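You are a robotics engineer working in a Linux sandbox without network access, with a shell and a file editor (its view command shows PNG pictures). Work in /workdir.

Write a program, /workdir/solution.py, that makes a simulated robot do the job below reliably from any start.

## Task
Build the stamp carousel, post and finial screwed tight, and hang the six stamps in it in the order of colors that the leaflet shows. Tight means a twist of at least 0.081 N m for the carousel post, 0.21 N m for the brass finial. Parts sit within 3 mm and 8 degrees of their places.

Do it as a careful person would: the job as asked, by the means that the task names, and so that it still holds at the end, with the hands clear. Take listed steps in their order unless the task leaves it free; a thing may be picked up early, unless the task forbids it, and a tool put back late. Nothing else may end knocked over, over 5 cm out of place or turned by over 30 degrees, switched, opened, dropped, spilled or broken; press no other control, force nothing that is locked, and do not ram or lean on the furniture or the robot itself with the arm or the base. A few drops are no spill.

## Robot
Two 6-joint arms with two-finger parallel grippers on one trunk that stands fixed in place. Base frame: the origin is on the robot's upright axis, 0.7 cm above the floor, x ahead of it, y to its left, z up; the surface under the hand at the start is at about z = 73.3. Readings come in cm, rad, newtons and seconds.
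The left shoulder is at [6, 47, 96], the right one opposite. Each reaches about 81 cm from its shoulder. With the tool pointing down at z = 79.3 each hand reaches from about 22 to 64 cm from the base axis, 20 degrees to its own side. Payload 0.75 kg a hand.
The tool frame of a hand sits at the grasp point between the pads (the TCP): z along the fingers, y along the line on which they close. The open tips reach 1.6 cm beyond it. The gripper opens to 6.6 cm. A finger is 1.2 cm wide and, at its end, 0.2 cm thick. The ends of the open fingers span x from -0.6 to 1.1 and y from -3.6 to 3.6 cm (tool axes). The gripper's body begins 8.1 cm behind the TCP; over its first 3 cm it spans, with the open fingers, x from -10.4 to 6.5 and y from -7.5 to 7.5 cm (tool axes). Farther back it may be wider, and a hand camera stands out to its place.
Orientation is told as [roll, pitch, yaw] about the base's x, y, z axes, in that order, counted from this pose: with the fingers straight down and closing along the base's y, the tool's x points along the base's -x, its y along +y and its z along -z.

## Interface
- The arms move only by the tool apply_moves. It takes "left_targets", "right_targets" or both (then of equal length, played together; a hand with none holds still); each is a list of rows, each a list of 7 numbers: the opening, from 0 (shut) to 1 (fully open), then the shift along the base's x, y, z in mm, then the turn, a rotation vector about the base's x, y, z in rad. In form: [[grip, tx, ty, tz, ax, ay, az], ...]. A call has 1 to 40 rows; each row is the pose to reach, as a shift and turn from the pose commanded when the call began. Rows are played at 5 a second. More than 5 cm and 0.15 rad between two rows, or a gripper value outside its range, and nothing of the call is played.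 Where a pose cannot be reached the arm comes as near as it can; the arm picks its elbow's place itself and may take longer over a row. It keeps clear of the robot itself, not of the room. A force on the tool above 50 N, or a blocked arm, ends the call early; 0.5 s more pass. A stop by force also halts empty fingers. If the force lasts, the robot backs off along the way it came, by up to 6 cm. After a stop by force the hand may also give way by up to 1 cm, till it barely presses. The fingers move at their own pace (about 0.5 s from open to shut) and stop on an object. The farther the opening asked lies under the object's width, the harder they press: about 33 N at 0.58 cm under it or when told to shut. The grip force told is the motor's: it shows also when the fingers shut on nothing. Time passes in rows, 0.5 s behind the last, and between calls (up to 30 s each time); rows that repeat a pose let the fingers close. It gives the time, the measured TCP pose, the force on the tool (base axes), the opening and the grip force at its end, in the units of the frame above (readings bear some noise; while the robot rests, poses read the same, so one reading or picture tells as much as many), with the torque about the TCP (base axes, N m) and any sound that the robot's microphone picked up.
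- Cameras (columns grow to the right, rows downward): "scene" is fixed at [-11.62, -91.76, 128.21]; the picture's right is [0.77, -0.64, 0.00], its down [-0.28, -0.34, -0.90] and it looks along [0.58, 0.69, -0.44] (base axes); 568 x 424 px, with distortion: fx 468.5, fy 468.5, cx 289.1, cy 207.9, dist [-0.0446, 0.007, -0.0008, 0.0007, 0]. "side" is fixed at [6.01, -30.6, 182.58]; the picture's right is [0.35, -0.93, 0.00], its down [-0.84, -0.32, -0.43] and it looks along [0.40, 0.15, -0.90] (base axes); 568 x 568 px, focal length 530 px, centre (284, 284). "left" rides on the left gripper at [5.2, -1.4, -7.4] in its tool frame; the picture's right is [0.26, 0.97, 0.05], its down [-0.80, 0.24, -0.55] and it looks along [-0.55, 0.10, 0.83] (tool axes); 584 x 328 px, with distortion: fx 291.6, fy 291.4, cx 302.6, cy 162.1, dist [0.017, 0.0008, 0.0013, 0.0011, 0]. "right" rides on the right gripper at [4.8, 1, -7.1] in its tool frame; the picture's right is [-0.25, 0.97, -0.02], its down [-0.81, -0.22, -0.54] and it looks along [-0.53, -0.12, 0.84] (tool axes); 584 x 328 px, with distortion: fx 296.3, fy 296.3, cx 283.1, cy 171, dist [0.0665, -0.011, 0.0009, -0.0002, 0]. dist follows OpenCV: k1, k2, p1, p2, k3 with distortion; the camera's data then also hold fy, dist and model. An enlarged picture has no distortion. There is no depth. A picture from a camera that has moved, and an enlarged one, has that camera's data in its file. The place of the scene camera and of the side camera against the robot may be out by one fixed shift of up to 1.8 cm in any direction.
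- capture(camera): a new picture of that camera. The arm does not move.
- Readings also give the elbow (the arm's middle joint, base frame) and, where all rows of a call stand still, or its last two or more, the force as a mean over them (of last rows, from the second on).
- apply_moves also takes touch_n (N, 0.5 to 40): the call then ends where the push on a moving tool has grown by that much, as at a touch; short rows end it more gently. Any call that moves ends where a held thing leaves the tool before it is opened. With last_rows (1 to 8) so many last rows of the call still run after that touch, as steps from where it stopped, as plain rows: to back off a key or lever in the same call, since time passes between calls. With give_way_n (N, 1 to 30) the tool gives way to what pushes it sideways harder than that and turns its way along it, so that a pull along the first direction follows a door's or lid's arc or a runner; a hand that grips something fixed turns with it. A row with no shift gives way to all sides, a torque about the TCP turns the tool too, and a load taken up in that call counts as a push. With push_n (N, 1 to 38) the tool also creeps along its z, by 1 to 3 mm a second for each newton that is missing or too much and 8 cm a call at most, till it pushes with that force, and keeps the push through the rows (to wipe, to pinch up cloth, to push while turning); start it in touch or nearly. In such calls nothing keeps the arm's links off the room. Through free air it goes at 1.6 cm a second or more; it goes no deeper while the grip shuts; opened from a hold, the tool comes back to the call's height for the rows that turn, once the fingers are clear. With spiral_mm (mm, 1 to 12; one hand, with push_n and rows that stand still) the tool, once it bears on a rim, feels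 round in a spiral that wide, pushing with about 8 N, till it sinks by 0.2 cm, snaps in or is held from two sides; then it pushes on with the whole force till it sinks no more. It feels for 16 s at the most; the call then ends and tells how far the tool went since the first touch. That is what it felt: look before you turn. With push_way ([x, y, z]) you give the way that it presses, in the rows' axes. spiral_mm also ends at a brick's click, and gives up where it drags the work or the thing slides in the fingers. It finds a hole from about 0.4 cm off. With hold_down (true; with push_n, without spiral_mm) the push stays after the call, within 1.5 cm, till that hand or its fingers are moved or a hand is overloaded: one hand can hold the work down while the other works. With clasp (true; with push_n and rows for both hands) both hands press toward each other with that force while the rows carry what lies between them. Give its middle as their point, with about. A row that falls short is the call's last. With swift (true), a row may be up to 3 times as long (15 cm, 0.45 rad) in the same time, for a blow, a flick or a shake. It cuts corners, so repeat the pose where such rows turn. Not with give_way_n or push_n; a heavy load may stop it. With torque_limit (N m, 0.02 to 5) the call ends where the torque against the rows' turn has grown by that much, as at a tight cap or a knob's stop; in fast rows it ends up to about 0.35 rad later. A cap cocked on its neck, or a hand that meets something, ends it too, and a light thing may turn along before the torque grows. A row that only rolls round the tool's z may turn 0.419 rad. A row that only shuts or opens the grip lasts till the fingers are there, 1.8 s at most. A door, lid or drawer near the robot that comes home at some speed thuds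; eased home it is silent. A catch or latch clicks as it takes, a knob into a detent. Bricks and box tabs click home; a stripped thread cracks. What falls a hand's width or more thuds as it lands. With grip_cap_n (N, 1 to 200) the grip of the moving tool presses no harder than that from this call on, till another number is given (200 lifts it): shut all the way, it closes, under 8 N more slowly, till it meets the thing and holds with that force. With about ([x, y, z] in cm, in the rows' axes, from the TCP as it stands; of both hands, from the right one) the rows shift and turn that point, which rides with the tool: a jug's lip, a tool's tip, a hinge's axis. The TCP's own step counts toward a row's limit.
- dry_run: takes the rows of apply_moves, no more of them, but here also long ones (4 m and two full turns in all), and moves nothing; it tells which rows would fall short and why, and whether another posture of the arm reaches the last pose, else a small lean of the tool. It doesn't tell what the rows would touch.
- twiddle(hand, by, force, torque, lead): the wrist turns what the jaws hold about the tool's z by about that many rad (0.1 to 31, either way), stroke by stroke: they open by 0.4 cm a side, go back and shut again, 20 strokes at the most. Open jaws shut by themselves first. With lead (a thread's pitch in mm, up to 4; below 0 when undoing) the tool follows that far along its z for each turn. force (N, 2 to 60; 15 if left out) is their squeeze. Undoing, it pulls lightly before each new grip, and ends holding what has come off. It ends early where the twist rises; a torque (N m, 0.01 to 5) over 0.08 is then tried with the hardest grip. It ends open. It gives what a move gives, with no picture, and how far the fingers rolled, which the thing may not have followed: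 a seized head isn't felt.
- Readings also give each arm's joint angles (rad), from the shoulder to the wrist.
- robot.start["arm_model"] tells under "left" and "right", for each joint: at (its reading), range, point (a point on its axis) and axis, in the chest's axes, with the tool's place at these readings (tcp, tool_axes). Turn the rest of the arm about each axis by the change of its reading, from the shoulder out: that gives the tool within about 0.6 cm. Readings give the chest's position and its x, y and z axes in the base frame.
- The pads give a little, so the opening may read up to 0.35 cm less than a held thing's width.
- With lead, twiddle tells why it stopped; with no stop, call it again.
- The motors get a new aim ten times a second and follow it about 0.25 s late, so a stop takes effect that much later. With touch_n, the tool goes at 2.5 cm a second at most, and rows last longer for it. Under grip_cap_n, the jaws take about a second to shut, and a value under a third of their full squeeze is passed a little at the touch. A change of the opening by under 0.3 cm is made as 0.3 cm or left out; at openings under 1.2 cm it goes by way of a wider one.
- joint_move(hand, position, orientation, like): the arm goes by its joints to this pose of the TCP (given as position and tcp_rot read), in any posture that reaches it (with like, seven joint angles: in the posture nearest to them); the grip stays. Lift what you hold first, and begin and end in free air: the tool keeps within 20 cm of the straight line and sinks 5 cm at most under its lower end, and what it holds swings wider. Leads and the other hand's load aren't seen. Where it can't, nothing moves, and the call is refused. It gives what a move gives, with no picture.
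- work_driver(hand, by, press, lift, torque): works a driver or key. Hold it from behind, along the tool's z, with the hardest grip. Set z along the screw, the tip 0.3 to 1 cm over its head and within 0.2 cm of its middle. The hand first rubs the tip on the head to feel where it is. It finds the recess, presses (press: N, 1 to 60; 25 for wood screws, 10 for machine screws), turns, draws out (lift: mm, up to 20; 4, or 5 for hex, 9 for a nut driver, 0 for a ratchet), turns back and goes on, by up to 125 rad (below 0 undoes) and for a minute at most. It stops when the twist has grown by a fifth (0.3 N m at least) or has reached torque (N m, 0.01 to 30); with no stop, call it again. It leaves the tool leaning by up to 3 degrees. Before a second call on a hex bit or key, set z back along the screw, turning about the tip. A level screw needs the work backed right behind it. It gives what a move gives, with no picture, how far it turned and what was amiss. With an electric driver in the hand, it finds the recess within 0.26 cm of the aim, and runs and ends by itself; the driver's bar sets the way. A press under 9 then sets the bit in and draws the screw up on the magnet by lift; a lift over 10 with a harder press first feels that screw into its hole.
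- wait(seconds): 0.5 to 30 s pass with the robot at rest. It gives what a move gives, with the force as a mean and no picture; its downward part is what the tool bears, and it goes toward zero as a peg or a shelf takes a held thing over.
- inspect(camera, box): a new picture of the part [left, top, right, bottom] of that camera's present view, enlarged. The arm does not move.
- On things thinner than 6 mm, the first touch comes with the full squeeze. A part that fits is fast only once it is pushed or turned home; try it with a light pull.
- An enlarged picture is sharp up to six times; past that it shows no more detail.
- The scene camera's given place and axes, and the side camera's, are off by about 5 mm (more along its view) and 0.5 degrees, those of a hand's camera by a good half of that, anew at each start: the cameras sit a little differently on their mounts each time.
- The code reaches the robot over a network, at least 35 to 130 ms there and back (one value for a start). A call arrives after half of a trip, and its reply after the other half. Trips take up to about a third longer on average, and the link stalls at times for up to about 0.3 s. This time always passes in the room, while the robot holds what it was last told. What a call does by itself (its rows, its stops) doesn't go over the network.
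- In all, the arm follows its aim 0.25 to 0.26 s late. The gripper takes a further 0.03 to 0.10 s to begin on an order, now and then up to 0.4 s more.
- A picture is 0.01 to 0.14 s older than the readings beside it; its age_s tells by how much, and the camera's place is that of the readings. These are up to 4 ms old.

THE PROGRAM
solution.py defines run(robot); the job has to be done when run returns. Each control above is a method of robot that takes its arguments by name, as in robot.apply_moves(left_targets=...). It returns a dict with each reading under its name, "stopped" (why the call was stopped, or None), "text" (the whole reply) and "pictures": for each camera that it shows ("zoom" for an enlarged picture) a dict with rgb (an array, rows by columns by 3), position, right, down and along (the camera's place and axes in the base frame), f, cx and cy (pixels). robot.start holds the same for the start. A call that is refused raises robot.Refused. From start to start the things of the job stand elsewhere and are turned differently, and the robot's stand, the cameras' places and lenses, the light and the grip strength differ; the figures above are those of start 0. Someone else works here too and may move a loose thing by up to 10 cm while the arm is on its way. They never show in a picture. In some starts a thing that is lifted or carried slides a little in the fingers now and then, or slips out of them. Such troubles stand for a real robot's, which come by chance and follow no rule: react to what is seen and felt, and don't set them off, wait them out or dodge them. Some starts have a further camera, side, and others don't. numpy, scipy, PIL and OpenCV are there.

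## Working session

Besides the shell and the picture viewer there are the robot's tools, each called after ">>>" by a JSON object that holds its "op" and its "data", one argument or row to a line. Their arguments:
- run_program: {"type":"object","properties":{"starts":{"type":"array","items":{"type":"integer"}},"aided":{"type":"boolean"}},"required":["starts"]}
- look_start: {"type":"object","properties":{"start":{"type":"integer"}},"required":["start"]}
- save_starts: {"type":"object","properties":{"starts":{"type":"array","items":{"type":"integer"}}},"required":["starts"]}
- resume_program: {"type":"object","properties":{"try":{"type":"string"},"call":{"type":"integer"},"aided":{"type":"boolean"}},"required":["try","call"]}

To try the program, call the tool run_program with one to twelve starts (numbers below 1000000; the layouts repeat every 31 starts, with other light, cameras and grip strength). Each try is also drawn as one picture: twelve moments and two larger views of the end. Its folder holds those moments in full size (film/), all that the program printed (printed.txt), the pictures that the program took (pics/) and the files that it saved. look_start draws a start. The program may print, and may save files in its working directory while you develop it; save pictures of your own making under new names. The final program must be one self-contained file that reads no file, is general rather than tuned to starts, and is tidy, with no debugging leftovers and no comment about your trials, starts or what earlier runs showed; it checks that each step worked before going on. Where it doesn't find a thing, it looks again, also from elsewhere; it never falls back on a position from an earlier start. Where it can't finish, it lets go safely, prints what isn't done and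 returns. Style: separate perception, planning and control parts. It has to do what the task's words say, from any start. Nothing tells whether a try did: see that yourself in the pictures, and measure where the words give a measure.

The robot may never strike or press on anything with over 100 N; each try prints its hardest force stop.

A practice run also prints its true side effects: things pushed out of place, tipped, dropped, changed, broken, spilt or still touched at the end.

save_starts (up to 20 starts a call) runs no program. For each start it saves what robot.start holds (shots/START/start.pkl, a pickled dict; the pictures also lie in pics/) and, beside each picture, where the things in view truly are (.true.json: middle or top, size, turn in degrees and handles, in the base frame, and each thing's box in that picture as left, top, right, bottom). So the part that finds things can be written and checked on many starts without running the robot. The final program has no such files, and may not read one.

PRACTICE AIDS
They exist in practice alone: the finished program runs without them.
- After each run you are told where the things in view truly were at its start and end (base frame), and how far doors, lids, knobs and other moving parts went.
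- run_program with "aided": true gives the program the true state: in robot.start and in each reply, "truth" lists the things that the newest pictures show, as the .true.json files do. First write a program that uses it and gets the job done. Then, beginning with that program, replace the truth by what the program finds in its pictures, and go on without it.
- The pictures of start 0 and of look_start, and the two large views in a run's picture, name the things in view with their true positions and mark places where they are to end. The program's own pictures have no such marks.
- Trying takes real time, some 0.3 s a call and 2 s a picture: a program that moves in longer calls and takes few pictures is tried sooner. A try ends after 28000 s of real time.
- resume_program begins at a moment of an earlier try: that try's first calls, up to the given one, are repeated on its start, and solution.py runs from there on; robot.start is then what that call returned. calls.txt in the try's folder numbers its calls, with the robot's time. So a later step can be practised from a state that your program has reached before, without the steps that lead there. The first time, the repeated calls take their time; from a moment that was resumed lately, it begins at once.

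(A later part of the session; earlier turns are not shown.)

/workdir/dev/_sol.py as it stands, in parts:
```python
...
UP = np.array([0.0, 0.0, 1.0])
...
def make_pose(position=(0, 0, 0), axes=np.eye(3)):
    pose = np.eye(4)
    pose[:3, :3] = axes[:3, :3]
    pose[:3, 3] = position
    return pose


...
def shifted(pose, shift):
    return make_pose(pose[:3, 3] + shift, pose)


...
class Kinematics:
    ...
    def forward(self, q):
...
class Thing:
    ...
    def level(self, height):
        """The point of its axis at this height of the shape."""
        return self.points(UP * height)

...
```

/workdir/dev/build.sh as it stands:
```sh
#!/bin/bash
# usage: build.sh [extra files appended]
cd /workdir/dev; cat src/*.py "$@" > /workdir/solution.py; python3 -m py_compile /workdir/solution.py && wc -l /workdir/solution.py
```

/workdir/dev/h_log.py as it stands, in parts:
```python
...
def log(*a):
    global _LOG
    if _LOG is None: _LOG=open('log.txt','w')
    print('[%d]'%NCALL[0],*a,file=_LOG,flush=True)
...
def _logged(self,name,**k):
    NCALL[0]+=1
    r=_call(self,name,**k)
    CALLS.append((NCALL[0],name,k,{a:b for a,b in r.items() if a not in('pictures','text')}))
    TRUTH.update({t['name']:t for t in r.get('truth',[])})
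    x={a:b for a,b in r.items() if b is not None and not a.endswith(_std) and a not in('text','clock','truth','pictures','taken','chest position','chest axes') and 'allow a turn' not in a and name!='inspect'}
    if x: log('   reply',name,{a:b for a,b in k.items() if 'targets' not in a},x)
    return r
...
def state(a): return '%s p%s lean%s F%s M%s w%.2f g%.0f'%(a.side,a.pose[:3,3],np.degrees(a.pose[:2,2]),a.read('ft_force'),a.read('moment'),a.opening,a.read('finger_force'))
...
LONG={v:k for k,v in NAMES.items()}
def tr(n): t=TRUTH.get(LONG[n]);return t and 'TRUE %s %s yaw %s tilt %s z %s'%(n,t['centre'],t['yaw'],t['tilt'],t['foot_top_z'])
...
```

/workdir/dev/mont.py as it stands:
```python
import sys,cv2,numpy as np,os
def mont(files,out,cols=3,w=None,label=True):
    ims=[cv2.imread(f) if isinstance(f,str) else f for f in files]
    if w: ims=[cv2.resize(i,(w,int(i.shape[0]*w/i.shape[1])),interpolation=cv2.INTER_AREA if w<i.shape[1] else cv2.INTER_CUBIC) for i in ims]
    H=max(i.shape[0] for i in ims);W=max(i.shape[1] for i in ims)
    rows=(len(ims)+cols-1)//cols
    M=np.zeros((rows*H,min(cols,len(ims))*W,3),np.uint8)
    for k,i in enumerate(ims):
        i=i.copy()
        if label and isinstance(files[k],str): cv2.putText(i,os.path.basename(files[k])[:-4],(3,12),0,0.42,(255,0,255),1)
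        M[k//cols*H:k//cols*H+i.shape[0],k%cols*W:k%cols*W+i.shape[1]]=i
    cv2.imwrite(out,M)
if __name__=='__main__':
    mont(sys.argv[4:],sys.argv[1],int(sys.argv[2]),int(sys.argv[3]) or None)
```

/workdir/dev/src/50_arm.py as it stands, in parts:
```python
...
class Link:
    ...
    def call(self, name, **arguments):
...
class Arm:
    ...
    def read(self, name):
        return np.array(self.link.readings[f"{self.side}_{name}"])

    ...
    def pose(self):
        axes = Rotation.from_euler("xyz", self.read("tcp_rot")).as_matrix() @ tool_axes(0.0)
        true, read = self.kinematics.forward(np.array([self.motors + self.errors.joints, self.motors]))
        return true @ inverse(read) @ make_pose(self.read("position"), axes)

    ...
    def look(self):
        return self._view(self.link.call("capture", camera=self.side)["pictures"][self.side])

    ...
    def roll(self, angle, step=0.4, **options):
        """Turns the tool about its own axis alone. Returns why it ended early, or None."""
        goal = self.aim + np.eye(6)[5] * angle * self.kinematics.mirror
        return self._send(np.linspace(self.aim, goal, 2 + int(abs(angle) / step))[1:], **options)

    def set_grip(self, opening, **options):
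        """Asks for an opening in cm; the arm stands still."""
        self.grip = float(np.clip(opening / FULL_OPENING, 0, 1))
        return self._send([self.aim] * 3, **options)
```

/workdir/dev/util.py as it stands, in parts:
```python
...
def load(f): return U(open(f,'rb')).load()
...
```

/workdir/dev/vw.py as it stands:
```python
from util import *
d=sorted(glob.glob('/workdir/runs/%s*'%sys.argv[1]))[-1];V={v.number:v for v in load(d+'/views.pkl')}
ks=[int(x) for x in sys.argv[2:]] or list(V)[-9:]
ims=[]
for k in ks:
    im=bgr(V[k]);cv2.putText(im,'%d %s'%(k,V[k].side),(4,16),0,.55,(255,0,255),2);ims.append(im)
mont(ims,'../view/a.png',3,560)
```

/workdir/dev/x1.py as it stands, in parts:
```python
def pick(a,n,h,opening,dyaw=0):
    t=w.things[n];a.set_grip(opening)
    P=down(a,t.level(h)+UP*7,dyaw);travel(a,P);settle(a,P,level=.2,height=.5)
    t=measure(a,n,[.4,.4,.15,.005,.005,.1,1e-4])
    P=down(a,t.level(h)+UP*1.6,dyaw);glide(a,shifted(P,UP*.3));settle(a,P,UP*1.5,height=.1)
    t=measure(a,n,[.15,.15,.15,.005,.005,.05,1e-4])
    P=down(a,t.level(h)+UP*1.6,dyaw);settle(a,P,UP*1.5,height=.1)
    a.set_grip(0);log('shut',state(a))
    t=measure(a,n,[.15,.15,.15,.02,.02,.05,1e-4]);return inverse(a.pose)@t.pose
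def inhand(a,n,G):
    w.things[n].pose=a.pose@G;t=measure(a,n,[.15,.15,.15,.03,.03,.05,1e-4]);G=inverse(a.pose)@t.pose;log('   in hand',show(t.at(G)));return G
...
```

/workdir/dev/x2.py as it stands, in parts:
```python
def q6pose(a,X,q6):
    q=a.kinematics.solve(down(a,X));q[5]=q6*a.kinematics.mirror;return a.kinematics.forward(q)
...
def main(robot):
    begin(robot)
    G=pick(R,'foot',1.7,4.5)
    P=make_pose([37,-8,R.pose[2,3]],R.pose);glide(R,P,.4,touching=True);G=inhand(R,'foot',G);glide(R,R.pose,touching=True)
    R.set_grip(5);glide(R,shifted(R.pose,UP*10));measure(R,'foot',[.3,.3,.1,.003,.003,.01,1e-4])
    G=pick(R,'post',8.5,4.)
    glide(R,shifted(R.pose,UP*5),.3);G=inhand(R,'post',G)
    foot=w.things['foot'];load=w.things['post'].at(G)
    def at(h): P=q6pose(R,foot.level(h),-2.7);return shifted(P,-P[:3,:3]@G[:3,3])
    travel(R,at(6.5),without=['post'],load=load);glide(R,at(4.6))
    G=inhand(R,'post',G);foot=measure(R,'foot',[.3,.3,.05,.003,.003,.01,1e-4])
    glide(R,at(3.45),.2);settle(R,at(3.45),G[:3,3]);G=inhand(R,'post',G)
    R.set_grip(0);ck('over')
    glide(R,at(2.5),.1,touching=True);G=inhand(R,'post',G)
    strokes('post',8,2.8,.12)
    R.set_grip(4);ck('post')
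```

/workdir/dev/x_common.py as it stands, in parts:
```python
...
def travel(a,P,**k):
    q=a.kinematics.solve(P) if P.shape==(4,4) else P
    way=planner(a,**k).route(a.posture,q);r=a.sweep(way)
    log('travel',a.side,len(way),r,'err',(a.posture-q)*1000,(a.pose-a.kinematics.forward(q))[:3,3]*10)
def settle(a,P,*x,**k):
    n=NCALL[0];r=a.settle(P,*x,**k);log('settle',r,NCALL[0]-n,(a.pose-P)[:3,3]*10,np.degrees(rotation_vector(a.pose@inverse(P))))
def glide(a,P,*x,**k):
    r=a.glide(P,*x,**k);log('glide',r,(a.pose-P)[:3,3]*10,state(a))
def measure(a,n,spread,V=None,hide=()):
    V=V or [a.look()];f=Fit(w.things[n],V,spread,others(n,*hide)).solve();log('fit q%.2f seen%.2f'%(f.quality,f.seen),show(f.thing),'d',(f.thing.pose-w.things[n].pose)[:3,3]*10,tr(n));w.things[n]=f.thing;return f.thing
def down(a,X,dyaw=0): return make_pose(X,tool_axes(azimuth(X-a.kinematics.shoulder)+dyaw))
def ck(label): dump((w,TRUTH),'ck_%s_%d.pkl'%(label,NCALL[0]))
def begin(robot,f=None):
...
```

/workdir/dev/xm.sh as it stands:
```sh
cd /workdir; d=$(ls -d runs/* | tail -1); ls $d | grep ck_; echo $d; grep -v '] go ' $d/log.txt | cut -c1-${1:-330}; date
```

```bash
cd /workdir/dev; bash xm.sh 230 | grep -E '^\[(6[0-9]|7[0-3])\]'; python3 - <<'E'
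from util import *
s,C=load('../runs/013_start4/calls.pkl');p=None
for n,name,k,r in C:
    for t in r.get('truth',[]):
        if t['name']=='carousel foot' and (p!=t['centre'] or 68<n<90): p=t['centre'];print(n,name,p,t['yaw'],r.get('right_position'))
E
python3 vw.py 013 69 71 85 88 96 101 2>&1 | tail -1
```

```text
[63] settle False 8 [-0.13 -0.33 -1.06] [ 0.08 -0.19 -0.01]
[64] fit q0.65 seen0.59 foot p[46.11 -9.73 74.43] lean[ 0.06 -0.09] yaw107 s1.000 d [ 0.03  0.   -0.02] TRUE foot [46.1, -9.4, 76.1] yaw 108.0 tilt 0 z [74.5, 77.6]
[65] settle True 1 [-0.13  0.   -0.04] [ 0.08 -0.02 -0.07]
[66] shut right p[46.11 -9.73 77.72] lean[0.02 0.08] F[-9.8 -8.3  1.1] M[ 0.2  -0.16  0.  ] w2.49 g32
[67] fit q0.69 seen0.51 foot p[46.1  -9.73 74.43] lean[ 0.11 -0.13] yaw107 s1.000 d [-0.03  0.08  0.01] TRUE foot [46.1, -9.4, 76.1] yaw 108.0 tilt 0 z [74.5, 77.6]
[68]    reply apply_moves {} {'stopped': 'stopped in row 10 (right hand): the held thing left the tool; the commanded pose is now the measured one', 'stopped in row 10 (right hand)': 'the held thing left the tool; the commanded po
[68] glide stopped in row 10 (right hand): the held thing left the tool; the commanded pose is now the measured one [ 0.1 -0.8 -0.4] right p[37.01 -8.08 77.68] lean[0.05 0.26] F[4.2 5.7 1. ] M[-0.22  0.25 -0.05] w0.00 g23
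[69] fit q0.01 seen0.28 foot p[37.   -8.07 74.4 ] lean[0.03 0.03] yaw107 s1.000 d [-0.14 -0.03  0.1 ] TRUE foot [40.8, -8.4, 76.1] yaw 102.0 tilt 0 z [74.5, 77.6]
[69]    in hand foot p[0.02 0.01 3.28] lean[-0.26  0.15] yaw116 s1.000
[70] glide None [0. 0. 0.] right p[37.01 -8.08 77.68] lean[0.05 0.26] F[ 3.5  4.3 -0.1] M[-0.14  0.18 -0.01] w0.00 g22
[72] glide None [2.65 2.1  6.15] right p[37.29 -7.84 88.3 ] lean[0.6  1.01] F[-0.9 -2.2 -8.6] M[ 0.22 -0.18  0.02] w5.04 g0
[73] fit q0.04 seen0.73 foot p[37.12 -8.21 74.4 ] lean[0.03 0.02] yaw107 s1.000 d [ 1.28 -1.43  0.05] TRUE foot [40.8, -8.4, 76.1] yaw 102.0 tilt 0 z [74.5, 77.6]
1 apply_moves [46.1, -9.4, 76.1] 108.0 [33.62, -11.14, 104.14]
68 apply_moves [40.8, -8.4, 76.1] 102.0 [36.87, -7.77, 77.98]
69 capture [40.8, -8.4, 76.1] 102.0 None
70 apply_moves [40.8, -8.4, 76.1] 102.0 [36.87, -7.77, 77.98]
71 apply_moves [40.8, -8.4, 76.1] 102.0 [36.89, -7.74, 77.98]
72 apply_moves [40.8, -8.4, 76.1] 102.0 [37.11, -7.57, 88.59]
73 capture [40.8, -8.4, 76.1] 102.0 None
74 apply_moves [40.8, -8.4, 76.1] 102.0 [37.11, -7.6, 88.65]
75 apply_moves [40.8, -8.4, 76.1] 102.0 [32.19, -31.95, 91.01]
76 capture [40.8, -8.4, 76.1] 102.0 None
77 apply_moves [40.8, -8.4, 76.1] 102.0 [31.97, -32.19, 85.81]
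78 apply_moves [40.8, -8.4, 76.1] 102.0 [31.96, -32.32, 85.14]
79 apply_moves [40.8, -8.4, 76.1] 102.0 [31.81, -32.22, 85.19]
80 apply_moves [40.8, -8.4, 76.1] 102.0 [31.94, -32.29, 85.2]
81 capture [40.8, -8.4, 76.1] 102.0 None
82 apply_moves [40.8, -8.4, 76.1] 102.0 [31.96, -32.29, 85.23]
83 capture [40.8, -8.4, 76.1] 102.0 None
84 apply_moves [40.8, -8.4, 76.1] 102.0 [31.83, -32.33, 89.88]
85 capture [40.8, -8.4, 76.1] 102.0 None
86 apply_moves [40.8, -8.4, 76.1] 102.0 [36.98, -7.94, 91.16]
87 apply_moves [40.8, -8.4, 76.1] 102.0 [37.06, -7.71, 89.4]
88 capture [40.8, -8.4, 76.1] 102.0 None
89 capture [40.8, -8.4, 76.1] 102.0 None
KeyError: 71
```

```bash
cd /workdir/dev; python3 - <<'E'
s=open('x1.py').read()
s=s.replace("def pick(a,n,h,opening,dyaw=0):","def pick(a,n,h,opening,dyaw=0,x=0):\n    O=make_pose([-x,0,0])").replace("*1.6,dyaw);","*1.6,dyaw)@O;").replace('height=.1','height=.15').replace('glide(a,shifted(P,UP*.3))','glide(a,shifted(P,UP*.05))')
open('x1.py','w').write(s)
s=open('x2.py').read().replace("pick(R,'foot',1.7,4.5)","pick(R,'foot',1.7,4.5,.65,.38)").replace("    begin(robot)\n","    begin(robot,'/workdir/runs/013_start4/ck_cal_49.pkl')\n")
open('x2.py','w').write(s)
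s=open('x_common.py').read().replace(";w.things[n]=f.thing;",";assert f.quality>.2;w.things[n]=f.thing;")
open('x_common.py','w').write(s)
s=open('h_log.py').read().replace("and 'allow a turn' not in a","and 'allow a turn' not in a and 'stopped in' not in a")
open('h_log.py','w').write(s)
E
./build.sh h_log.py x_common.py x1.py x2.py
```

```text
1092 /workdir/solution.py
```

>>> {"op": "resume_program", "data": {
  "try": "013_start4",
  "call": 49,
  "aided": true
}}

```text
start 4: the program ran to its end; ended at 205 s after 67 calls; force stops 0; side effects: the hand isn't clear of sc post; sc post was turned back after it was tightened; picture: runs/014_start4/film.png
truly, at the start (base frame, cm): carousel foot middle [46.1, -9.4, 76.1], turned 108.0 degrees; stamp holder disc middle [46.1, -43.6, 75.9], turned 42.0 degrees; white office stamp middle [49.8, 17.0, 78.5], turned 34.0 degrees; yellow office stamp middle [30.0, 26.6, 78.5], turned -141.0 degrees; green office stamp middle [42.1, 11.6, 78.5], turned -73.0 degrees; blue office stamp middle [48.5, 26.6, 78.5], turned 177.0 degrees; red office stamp middle [42.7, 19.1, 78.5], turned -30.0 degrees; black office stamp middle [27.9, 19.5, 78.5], turned -1.0 degrees; carousel post middle [32.1, -32.2, 81.5], turned 63.0 degrees; brass finial middle [34.9, -39.9, 76.1], turned -29.0 degrees; stamp board middle [39.4, 22.0, 74.8], turned -50.0 degrees; carousel leaflet middle [69.4, -7.9, 87.8], turned -89.0 degrees; carousel board middle [38.9, -42.8, 75.3], turned -101.0 degrees
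truly, at the end (base frame, cm): carousel foot middle [38.6, -9.6, 76.1], turned 87.0 degrees; stamp holder disc middle [46.1, -43.6, 75.9], turned 42.0 degrees; white office stamp middle [49.8, 17.0, 78.5], turned 34.0 degrees; yellow office stamp middle [30.0, 26.6, 78.5], turned -141.0 degrees; green office stamp middle [42.1, 11.6, 78.5], turned -73.0 degrees; blue office stamp middle [48.5, 26.6, 78.5], turned 177.0 degrees; red office stamp middle [42.7, 19.1, 78.5], turned -30.0 degrees; black office stamp middle [27.9, 19.5, 78.5], turned -1.0 degrees; carousel post middle [38.6, -9.6, 83.3], turned 163.0 degrees; brass finial middle [34.9, -39.9, 76.1], turned -29.0 degrees; carousel leaflet middle [69.4, -7.9, 87.8], turned -89.0 degrees; stamp board middle [39.4, 22.0, 74.8], turned -50.0 degrees; carousel board middle [38.9, -42.7, 75.3], turned -101.0 degrees
```

```bash
bash /workdir/dev/xm.sh 230 | tail -36; ls /workdir/runs/014* | grep ck
```

```text
[74] fit q0.67 seen0.89 post p[ 31.99 -32.47  74.95] lean[0.49 0.12] yaw62 s1.000 d [ 0.37 -0.04 -0.33] TRUE post [32.1, -32.2, 81.5] yaw 63.0 tilt 0 z [75.1, 87.9]
[75] glide None [-0.84 -1.05 -1.  ] right p[ 31.95 -32.56  89.94] lean[-0.18  0.65] F[  0.    1.3 -11.1] M[ 0.15 -0.26 -0.05] w1.68 g33
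[76] fit q0.73 seen0.89 post p[ 31.86 -32.56  79.87] lean[0.71 0.02] yaw62 s1.000 d [0.41 0.45 0.18] TRUE post [32.0, -32.3, 86.4] yaw 63.0 tilt 0 z [80.0, 92.8]
[76]    in hand post p[ 0.1  -0.07 10.07] lean[-0.79  0.32] yaw148 s1.000
[77] travel right 37 None err [-0.59 -0.08  4.   -2.   -1.71  0.07] [ 0.03 -1.03 -1.12]
[78] glide None [-0.21 -0.43  1.07] right p[37.5  -9.14 89.26] lean[ 0.   -0.17] F[3.1 2.8 5. ] M[-0.32  0.12 -0.05] w1.68 g33
[79] fit q0.76 seen0.89 post p[37.55 -9.05 79.21] lean[-0.49 -0.4 ] yaw-122 s1.000 d [-0.12  0.14  0.19] TRUE post [37.4, -8.9, 85.7] yaw -121.0 tilt 1 z [79.3, 92.1]
[79]    in hand post p[ 0.1  -0.09 10.05] lean[-0.69  0.3 ] yaw147 s1.000
[80] fit q0.72 seen0.51 foot p[37.59 -8.88 74.49] lean[ 0.38 -0.09] yaw109 s1.000 d [0.37 1.01 0.09] TRUE foot [37.5, -8.7, 76.1] yaw 102.0 tilt 0 z [74.5, 77.6]
[81] glide None [ 0.22 -0.2  -0.55] right p[37.59 -9.02 87.94] lean[-0.1  -0.22] F[1.1 1.4 3.7] M[-0.3   0.15  0.  ] w1.68 g33
[81] settle True 0 [ 0.22 -0.2  -0.55] [-0.22  0.1   0.23]
[82] fit q0.75 seen0.89 post p[37.59 -8.96 77.84] lean[-0.43 -0.29] yaw-121 s1.000 d [-0.31 -0.21 -0.48] TRUE post [37.4, -8.8, 84.4] yaw -121.0 tilt 1 z [78.0, 90.8]
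[82]    in hand post p[ 0.06 -0.08 10.1 ] lean[-0.7   0.23] yaw147 s1.000
[84] glide None [0.66 1.06 2.65] right p[37.65 -8.87 87.35] lean[0.15 0.17] F[1.8 0.4 7.1] M[-0.4   0.29  0.02] w1.68 g33
[85] fit q0.80 seen0.91 post p[37.59 -8.88 77.3 ] lean[0.34 0.14] yaw-121 s1.000 d [-1.16 -1.32  0.42] TRUE post [37.5, -8.7, 83.8] yaw -122.0 tilt 0 z [77.5, 90.2]
[85]    in hand post p[-0.1  -0.01 10.05] lean[ 0.58 -0.06] yaw146 s1.000
[86] roll None right p[37.6  -8.84 87.22] lean[0.32 0.1 ] F[4.4 5.  4.5] M[-0.2  -0.01  0.03] w1.68 g33 2.6844947038324256
[87]     TRUE post [37.5, -8.7, 83.7] yaw -70.0 tilt 0 z [77.4, 90.1] TRUE foot [37.5, -8.7, 76.1] yaw 102.0 tilt 0 z [74.5, 77.6] 
[89] back right p[37.44 -8.99 86.87] lean[-0.13 -0.25] F[-4.  -6.6  2. ] M[ 0.12 -0.01 -0.04] w2.79 g0
[91] roll None right p[37.68 -9.22 86.76] lean[-0.09 -0.52] F[2.  0.7 3. ] M[ 0.03 -0.28  0.1 ] w1.74 g13 2.723396582309303
[92]     TRUE post [37.6, -8.8, 83.6] yaw -20.0 tilt 0 z [77.2, 90.0] TRUE foot [37.6, -8.8, 76.1] yaw 100.0 tilt 0 z [74.5, 77.6] 
[94] back right p[37.35 -8.97 86.73] lean[-0.45 -0.38] F[-2.1 -3.   1.6] M[-0.07  0.11 -0.01] w2.82 g0
[96] roll None right p[37.67 -9.25 86.6 ] lean[-0.12 -0.63] F[3.7 2.9 3.4] M[ 0.04 -0.01  0.05] w1.74 g12 2.723874164894689
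[97]     TRUE post [37.6, -8.9, 83.5] yaw 33.0 tilt 0 z [77.1, 89.9] TRUE foot [37.6, -8.9, 76.1] yaw 100.0 tilt 0 z [74.5, 77.6] 
[99] back right p[37.41 -9.17 86.61] lean[-0.54 -0.62] F[-0.8 -2.4  1.7] M[ 0.03  0.08 -0.05] w2.82 g0
[101] roll None right p[37.71 -9.4  86.55] lean[-0.37 -0.68] F[-1.4 -5.2 -0.3] M[ 0.31 -0.11  0.  ] w1.74 g12 2.723130320531448
[102]     TRUE post [37.7, -8.9, 83.5] yaw 84.0 tilt 1 z [77.1, 89.9] TRUE foot [37.7, -9.0, 76.1] yaw 99.0 tilt 1 z [74.5, 77.7] 
[104] back right p[37.37 -9.15 86.54] lean[-0.69 -0.55] F[-3.2 -4.2  0.1] M[ 0.15 -0.02 -0.02] w2.82 g0
[106] roll None right p[37.43 -9.23 86.43] lean[-0.58 -0.81] F[-3.3 -5.5  0.3] M[ 0.18 -0.28  0.16] w1.74 g13 2.710633776502415
[107]     TRUE post [37.4, -8.7, 83.3] yaw 150.0 tilt 0 z [76.9, 89.7] TRUE foot [37.4, -8.7, 76.1] yaw 92.0 tilt 0 z [74.5, 77.6] 
[109] back right p[37.28 -9.19 86.43] lean[-0.75 -0.83] F[-4.9 -5.4 -0.1] M[-0.16  0.1   0.  ] w2.82 g0
[111]    reply apply_moves {'torque_limit': 0.12} {'stopped': 'stopped in row 7 (right hand): the torque grew by the amount asked; the commanded pose is now the measured one'}
[111] roll stopped in row 7 (right hand): the torque grew by the amount asked; the commanded pose is now the measured one right p[37.52 -9.18 86.43] lean[-0.45 -0.74] F[1.6 1.2 2. ] M[ 0.05 -0.04 -0.08] w1.74 g13 -0.76641258350240
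[112]     TRUE post [37.5, -9.9, 83.3] yaw 148.0 tilt 0 z [76.9, 89.7] TRUE foot [37.5, -9.9, 76.1] yaw 76.0 tilt 0 z [74.5, 77.6] 
[114] back right p[37.29 -9.39 86.87] lean[-2.1  -1.61] F[-16.7 -20.7   0.4] M[ 0.19 -0.15 -0.15] w2.88 g2
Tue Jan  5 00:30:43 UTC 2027
ck_over_83.pkl
ck_post_116.pkl
```

```bash
cd /workdir/dev; cat > x3.py <<'E'
def yaw(n): return TRUTH[LONG[n]]['yaw']
def mz(a,n=3):
    m=[a.read('moment')@a.pose[:3,2]]
    for i in range(n): w.link.call('wait',seconds=.5);m.append(a.read('moment')@a.pose[:3,2])
    return -np.array(m)
def strokes(n,count,opening,cap):
    for i in range(count):
        R.set_grip(0,grip_cap_n=cap);r=R.roll(5.4);log('roll',r,state(R),mz(R));R.look();log('   ',tr(n),tr('foot'),yaw('disc'),yaw('post'))
        R.set_grip(opening);R.roll(-2.7-R.aim[5]);log('back',state(R))
def tighten(n,top,press):
    R.set_grip(0,grip_cap_n=200);P=R.pose;glide(R,shifted(P,-UP*press),.2,touching=True)
    for i in range(14):
        R.roll(.1,.05);m=mz(R,2);log('t',R.pose[:3,3],R.read('ft_force'),m,yaw('finial'),yaw('post'),yaw('disc'),yaw('foot'),TRUTH['carousel foot']['centre'])
        if m.mean()>top: break
    glide(R,make_pose(P[:3,3],R.kinematics.forward(R.target)),.2,touching=True);R.set_grip(5);glide(R,shifted(R.pose,UP*7));R.look();log(tr(n),tr('foot'))
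def mount(n,G,base,h,q6):
    def at(x): P=q6pose(R,w.things[base].level(h)+UP*x,q6);return shifted(P,-P[:3,:3]@G[:3,3])
    travel(R,at(4),without=[n],load=w.things[n].at(G));glide(R,at(1.5));G=inhand(R,n,G)
    glide(R,at(.35),.2);settle(R,at(.35),G[:3,3]);G=inhand(R,n,G);return at,G
def main(robot):
    begin(robot,'/workdir/runs/014_start4/ck_over_83.pkl')
    glide(R,shifted(R.pose,-UP*.9),.1,touching=True)
    strokes('post',6,3.,7);tighten('post',.24,1.2)
    measure(R,'foot',[.4,.4,.05,.003,.003,.01,1e-4],hide=['post']);w.things['post'].pose=shifted(w.things['foot'].pose,UP*2.35);measure(R,'post',[.1,.1,.1,.005,.005,.01,1e-4])
    R.set_grip(5);ck('post')
    G=pick(R,'disc',.6,4.5,0,.38);glide(R,shifted(R.pose,UP*4),.3);G=inhand(R,'disc',G)
    at,G=mount('disc',G,'post',12.8,0)
    R.set_grip(0);ck('discover')
    for x in (-.6,-1.5,-2.6): glide(R,at(x),.1,touching=True);inhand(R,'disc',G)
    R.set_grip(4.5);glide(R,shifted(R.pose,UP*6));measure(R,'disc',[.2,.2,.3,.01,.01,.1,1e-4]);R.set_grip(5);ck('disc')
    G=pick(R,'finial',.25,4.5);glide(R,shifted(R.pose,UP*4),.3);G=inhand(R,'finial',G)
    at,G=mount('finial',G,'disc',2.3,-2.7)
    R.set_grip(0);ck('finover')
    glide(R,at(-.55),.1,touching=True);inhand(R,'finial',G)
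    strokes('finial',6,4.,5);R.set_grip(4);ck('finrun');tighten('finial',.6,2.)
E
./build.sh h_log.py x_common.py x1.py x2.py x3.py
```

```text
1127 /workdir/solution.py
```

>>> {"op": "resume_program", "data": {
  "try": "014_start4",
  "call": 83,
  "aided": true
}}

```text
start 4: the program ran to its end; ended at 282 s after 98 calls; force stops 0; side effects: none; picture: runs/015_start4/film.png
truly, at the start (base frame, cm): carousel foot middle [46.1, -9.4, 76.1], turned 108.0 degrees; stamp holder disc middle [46.1, -43.6, 75.9], turned 42.0 degrees; white office stamp middle [49.8, 17.0, 78.5], turned 34.0 degrees; yellow office stamp middle [30.0, 26.6, 78.5], turned -141.0 degrees; green office stamp middle [42.1, 11.6, 78.5], turned -73.0 degrees; blue office stamp middle [48.5, 26.6, 78.5], turned 177.0 degrees; red office stamp middle [42.7, 19.1, 78.5], turned -30.0 degrees; black office stamp middle [27.9, 19.5, 78.5], turned -1.0 degrees; carousel post middle [32.1, -32.2, 81.5], turned 63.0 degrees; brass finial middle [34.9, -39.9, 76.1], turned -29.0 degrees; stamp board middle [39.4, 22.0, 74.8], turned -50.0 degrees; carousel leaflet middle [69.4, -7.9, 87.8], turned -89.0 degrees; carousel board middle [38.9, -42.8, 75.3], turned -101.0 degrees
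truly, at the end (base frame, cm): carousel foot middle [34.8, -7.1, 76.1], turned 96.0 degrees; stamp holder disc middle [46.1, -43.6, 75.9], turned 42.0 degrees; white office stamp middle [49.8, 17.0, 78.5], turned 34.0 degrees; yellow office stamp middle [30.0, 26.6, 78.5], turned -141.0 degrees; green office stamp middle [42.1, 11.6, 78.5], turned -73.0 degrees; blue office stamp middle [48.5, 26.6, 78.5], turned 177.0 degrees; red office stamp middle [42.7, 19.1, 78.5], turned -30.0 degrees; black office stamp middle [27.9, 19.5, 78.5], turned -1.0 degrees; carousel post middle [34.8, -7.1, 83.3], turned 157.0 degrees; brass finial middle [34.9, -39.9, 76.1], turned -29.0 degrees; carousel leaflet middle [69.4, -7.9, 87.8], turned -89.0 degrees; stamp board middle [39.4, 22.0, 74.8], turned -50.0 degrees; carousel board middle [38.9, -42.7, 75.3], turned -101.0 degrees
ERR
```

```bash
bash /workdir/dev/xm.sh 200 | grep -v -E 'settle|back|travel'; ls /workdir/runs/015* | grep ck
```

```text
runs/015_start4
[84] glide None [1.18 1.68 3.57] right p[37.67 -8.85 87.36] lean[0.25 0.22] F[4.2 4.7 9.8] M[-0.39  0.3  -0.01] w1.68 g33
[89] roll None right p[37.57 -8.92 87.17] lean[ 0.05 -0.07] F[-3.7 -3.9  2.1] M[0.2  0.07 0.01] w1.74 g9 [ 0.01  0.02 -0.    0.01]
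[90]     TRUE post [37.5, -8.7, 83.8] yaw -70.0 tilt 0 z [77.4, 90.1] TRUE foot [37.5, -8.7, 76.1] yaw 102.0 tilt 0 z [74.5, 77.7] 42.0 -70.0
[97] roll None right p[37.58 -9.15 86.76] lean[-0.2  -0.49] F[-0.1 -1.9  3. ] M[ 0.24 -0.1   0.02] w1.74 g8 [0.02 0.04 0.03 0.04]
[98]     TRUE post [37.5, -8.8, 83.6] yaw -19.0 tilt 0 z [77.2, 90.0] TRUE foot [37.5, -8.8, 76.1] yaw 101.0 tilt 0 z [74.5, 77.6] 42.0 -19.0
[105] roll None right p[37.61 -9.49 86.53] lean[-0.45 -1.02] F[8.6 6.1 8.9] M[-0.21  0.2  -0.01] w1.77 g8 [-0.01  0.08  0.11  0.05]
[106]     TRUE post [37.5, -9.1, 83.5] yaw 33.0 tilt 0 z [77.1, 89.9] TRUE foot [37.5, -9.1, 76.1] yaw 97.0 tilt 0 z [74.5, 77.6] 42.0 33.0
[113] roll None right p[37.55 -9.49 86.45] lean[-0.49 -1.19] F[4.2 1.  2.5] M[-0.36  0.14  0.03] w1.74 g9 [0.03 0.06 0.04 0.04]
[114]     TRUE post [37.5, -9.1, 83.5] yaw 85.0 tilt 1 z [77.1, 89.9] TRUE foot [37.5, -9.2, 76.1] yaw 95.0 tilt 1 z [74.5, 77.7] 42.0 85.0
[121] roll None right p[37.64 -9.3  86.4 ] lean[-0.19 -0.91] F[ 0.5 -3.3 -1.2] M[-0.09  0.03  0.1 ] w1.77 g6 [0.1  0.1  0.11 0.11]
[122]     TRUE post [37.5, -9.3, 83.3] yaw 157.0 tilt 0 z [76.9, 89.7] TRUE foot [37.5, -9.3, 76.1] yaw 95.0 tilt 0 z [74.5, 77.6] 42.0 157.0
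[126]    reply apply_moves {} {'stopped': 'stopped in row 14 (right hand): the held thing left the tool; the commanded pose is now the measured one'}
[129] roll stopped in row 14 (right hand): the held thing left the tool; the commanded pose is now the measured one right p[37.11 -8.4  86.57] lean[-0.18  0.22] F[4.9 8.6 0.9] M[-0.3   0.12  0.  ] w0.
[130]     TRUE post [37.5, -9.7, 83.9] yaw 133.0 tilt 7 z [77.4, 90.4] TRUE foot [37.7, -8.8, 76.7] yaw 75.0 tilt 7 z [74.4, 79.1] 42.0 133.0
[134] glide None [ 2.   -0.42  8.6 ] right p[37.68 -8.41 86.98] lean[ 1.17 -0.58] F[-10.3 -15.3   1.9] M[-0.18  0.26  0.01] w0.00 g26
[137] t [37.69 -8.29 86.9 ] [ -8.6 -11.9   0.2] [0.02 0.06 0.04] -29.0 157.0 42.0 96.0 [34.8, -7.1, 76.1]
[140] t [37.63 -8.3  86.9 ] [-12.6 -14.   -0.7] [0.09 0.05 0.09] -29.0 157.0 42.0 96.0 [34.8, -7.1, 76.1]
[143] t [37.7  -8.28 86.91] [ -7.3 -10.1   1.2] [ 0.02 -0.02  0.01] -29.0 157.0 42.0 96.0 [34.8, -7.1, 76.1]
[146] t [37.75 -8.25 86.88] [ -8.2 -10.9   1.4] [ 0.01 -0.01 -0.01] -29.0 157.0 42.0 96.0 [34.8, -7.1, 76.1]
[149] t [37.72 -8.26 86.88] [ -7.  -10.1   0.8] [ 0.03  0.   -0.01] -29.0 157.0 42.0 96.0 [34.8, -7.1, 76.1]
[152] t [37.74 -8.21 86.91] [-5.5 -8.7  1.8] [0.02 0.01 0.02] -29.0 157.0 42.0 96.0 [34.8, -7.1, 76.1]
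[155] t [37.69 -8.17 86.91] [-6.2 -8.1  0.2] [0.08 0.03 0.12] -29.0 157.0 42.0 96.0 [34.8, -7.1, 76.1]
[158] t [37.71 -8.19 86.91] [-11.4 -13.7  -1.5] [0.06 0.07 0.  ] -29.0 157.0 42.0 96.0 [34.8, -7.1, 76.1]
[161] t [37.71 -8.16 86.96] [-11.8 -14.8  -1. ] [0.06 0.04 0.05] -29.0 157.0 42.0 96.0 [34.8, -7.1, 76.1]
[164] t [37.7  -8.16 86.96] [ -9.6 -12.3  -0.5] [0.09 0.07 0.1 ] -29.0 157.0 42.0 96.0 [34.8, -7.1, 76.1]
[167] t [37.73 -8.18 86.96] [-6.2 -8.3  1.8] [0.03 0.02 0.06] -29.0 157.0 42.0 96.0 [34.8, -7.1, 76.1]
[170] t [37.66 -8.12 86.96] [-4.9 -5.8  1.7] [0.09 0.1  0.07] -29.0 157.0 42.0 96.0 [34.8, -7.1, 76.1]
[173] t [37.62 -8.14 86.94] [-13.1 -16.6  -1.6] [0.04 0.06 0.07] -29.0 157.0 42.0 96.0 [34.8, -7.1, 76.1]
[176] t [37.64 -8.17 86.94] [-11.7 -16.    0. ] [0.07 0.06 0.05] -29.0 157.0 42.0 96.0 [34.8, -7.1, 76.1]
[177] glide None [0.93 0.59 7.12] right p[37.57 -8.3  88.03] lean[ 0.61 -1.29] F[-0.7 -1.7 -8.2] M[ 0.29 -0.12  0.03] w0.00 g26
[179] glide None [1.35 0.47 9.04] right p[37.67 -8.18 96.09] lean[ 0.41 -1.79] F[-2.1 -2.4 -8.5] M[ 0.27 -0.13 -0.05] w5.04 g0
[180] TRUE post [34.8, -7.1, 83.3] yaw 157.0 tilt 0 z [76.9, 89.7] TRUE foot [34.8, -7.1, 76.1] yaw 96.0 tilt 0 z [74.5, 77.6]
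[181] fit q0.06 seen0.76 foot p[37.05 -8.77 74.49] lean[ 0.39 -0.09] yaw109 s1.000 d [-5.47  1.1   0.02] TRUE foot [34.8, -7.1, 76.1] yaw 96.0 tilt 0 z [74.5, 77.6]
  File "solution.py", line 1067, in run
    try: main(robot)
         ~~~~^^^^^^^
  File "solution.py", line 1116, in main
    measure(R,'foot',[.4,.4,.05,.003,.003,.01,1e-4],hide=['post']);w.things['post'].pose=shifted(w.things['foot'].pose,UP*2.35);measure(R,'post',[.1,.1,.1,.005,.005,.01,1e-4])
    ~~~~~~~^^^^^^^^^^^^^^^^^^^^^^^^^^^^^^^^^^^^^^^^^^^^^^^^^^^^^^^
  File "solution.py", line 1026, in measure
    V=V or [a.look()];f=Fit(w.things[n],V,spread,others(n,*hide)).solve();log('fit q%.2f seen%.2f'%(f.quality,f.seen),show(f.thing),'d',(f.thing.pose-w.things[n].pose)[:3,3]*10,tr(n));assert f.quality
                                                                                                                                                                                               ^^^^^^^^^
AssertionError

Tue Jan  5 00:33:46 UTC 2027
```

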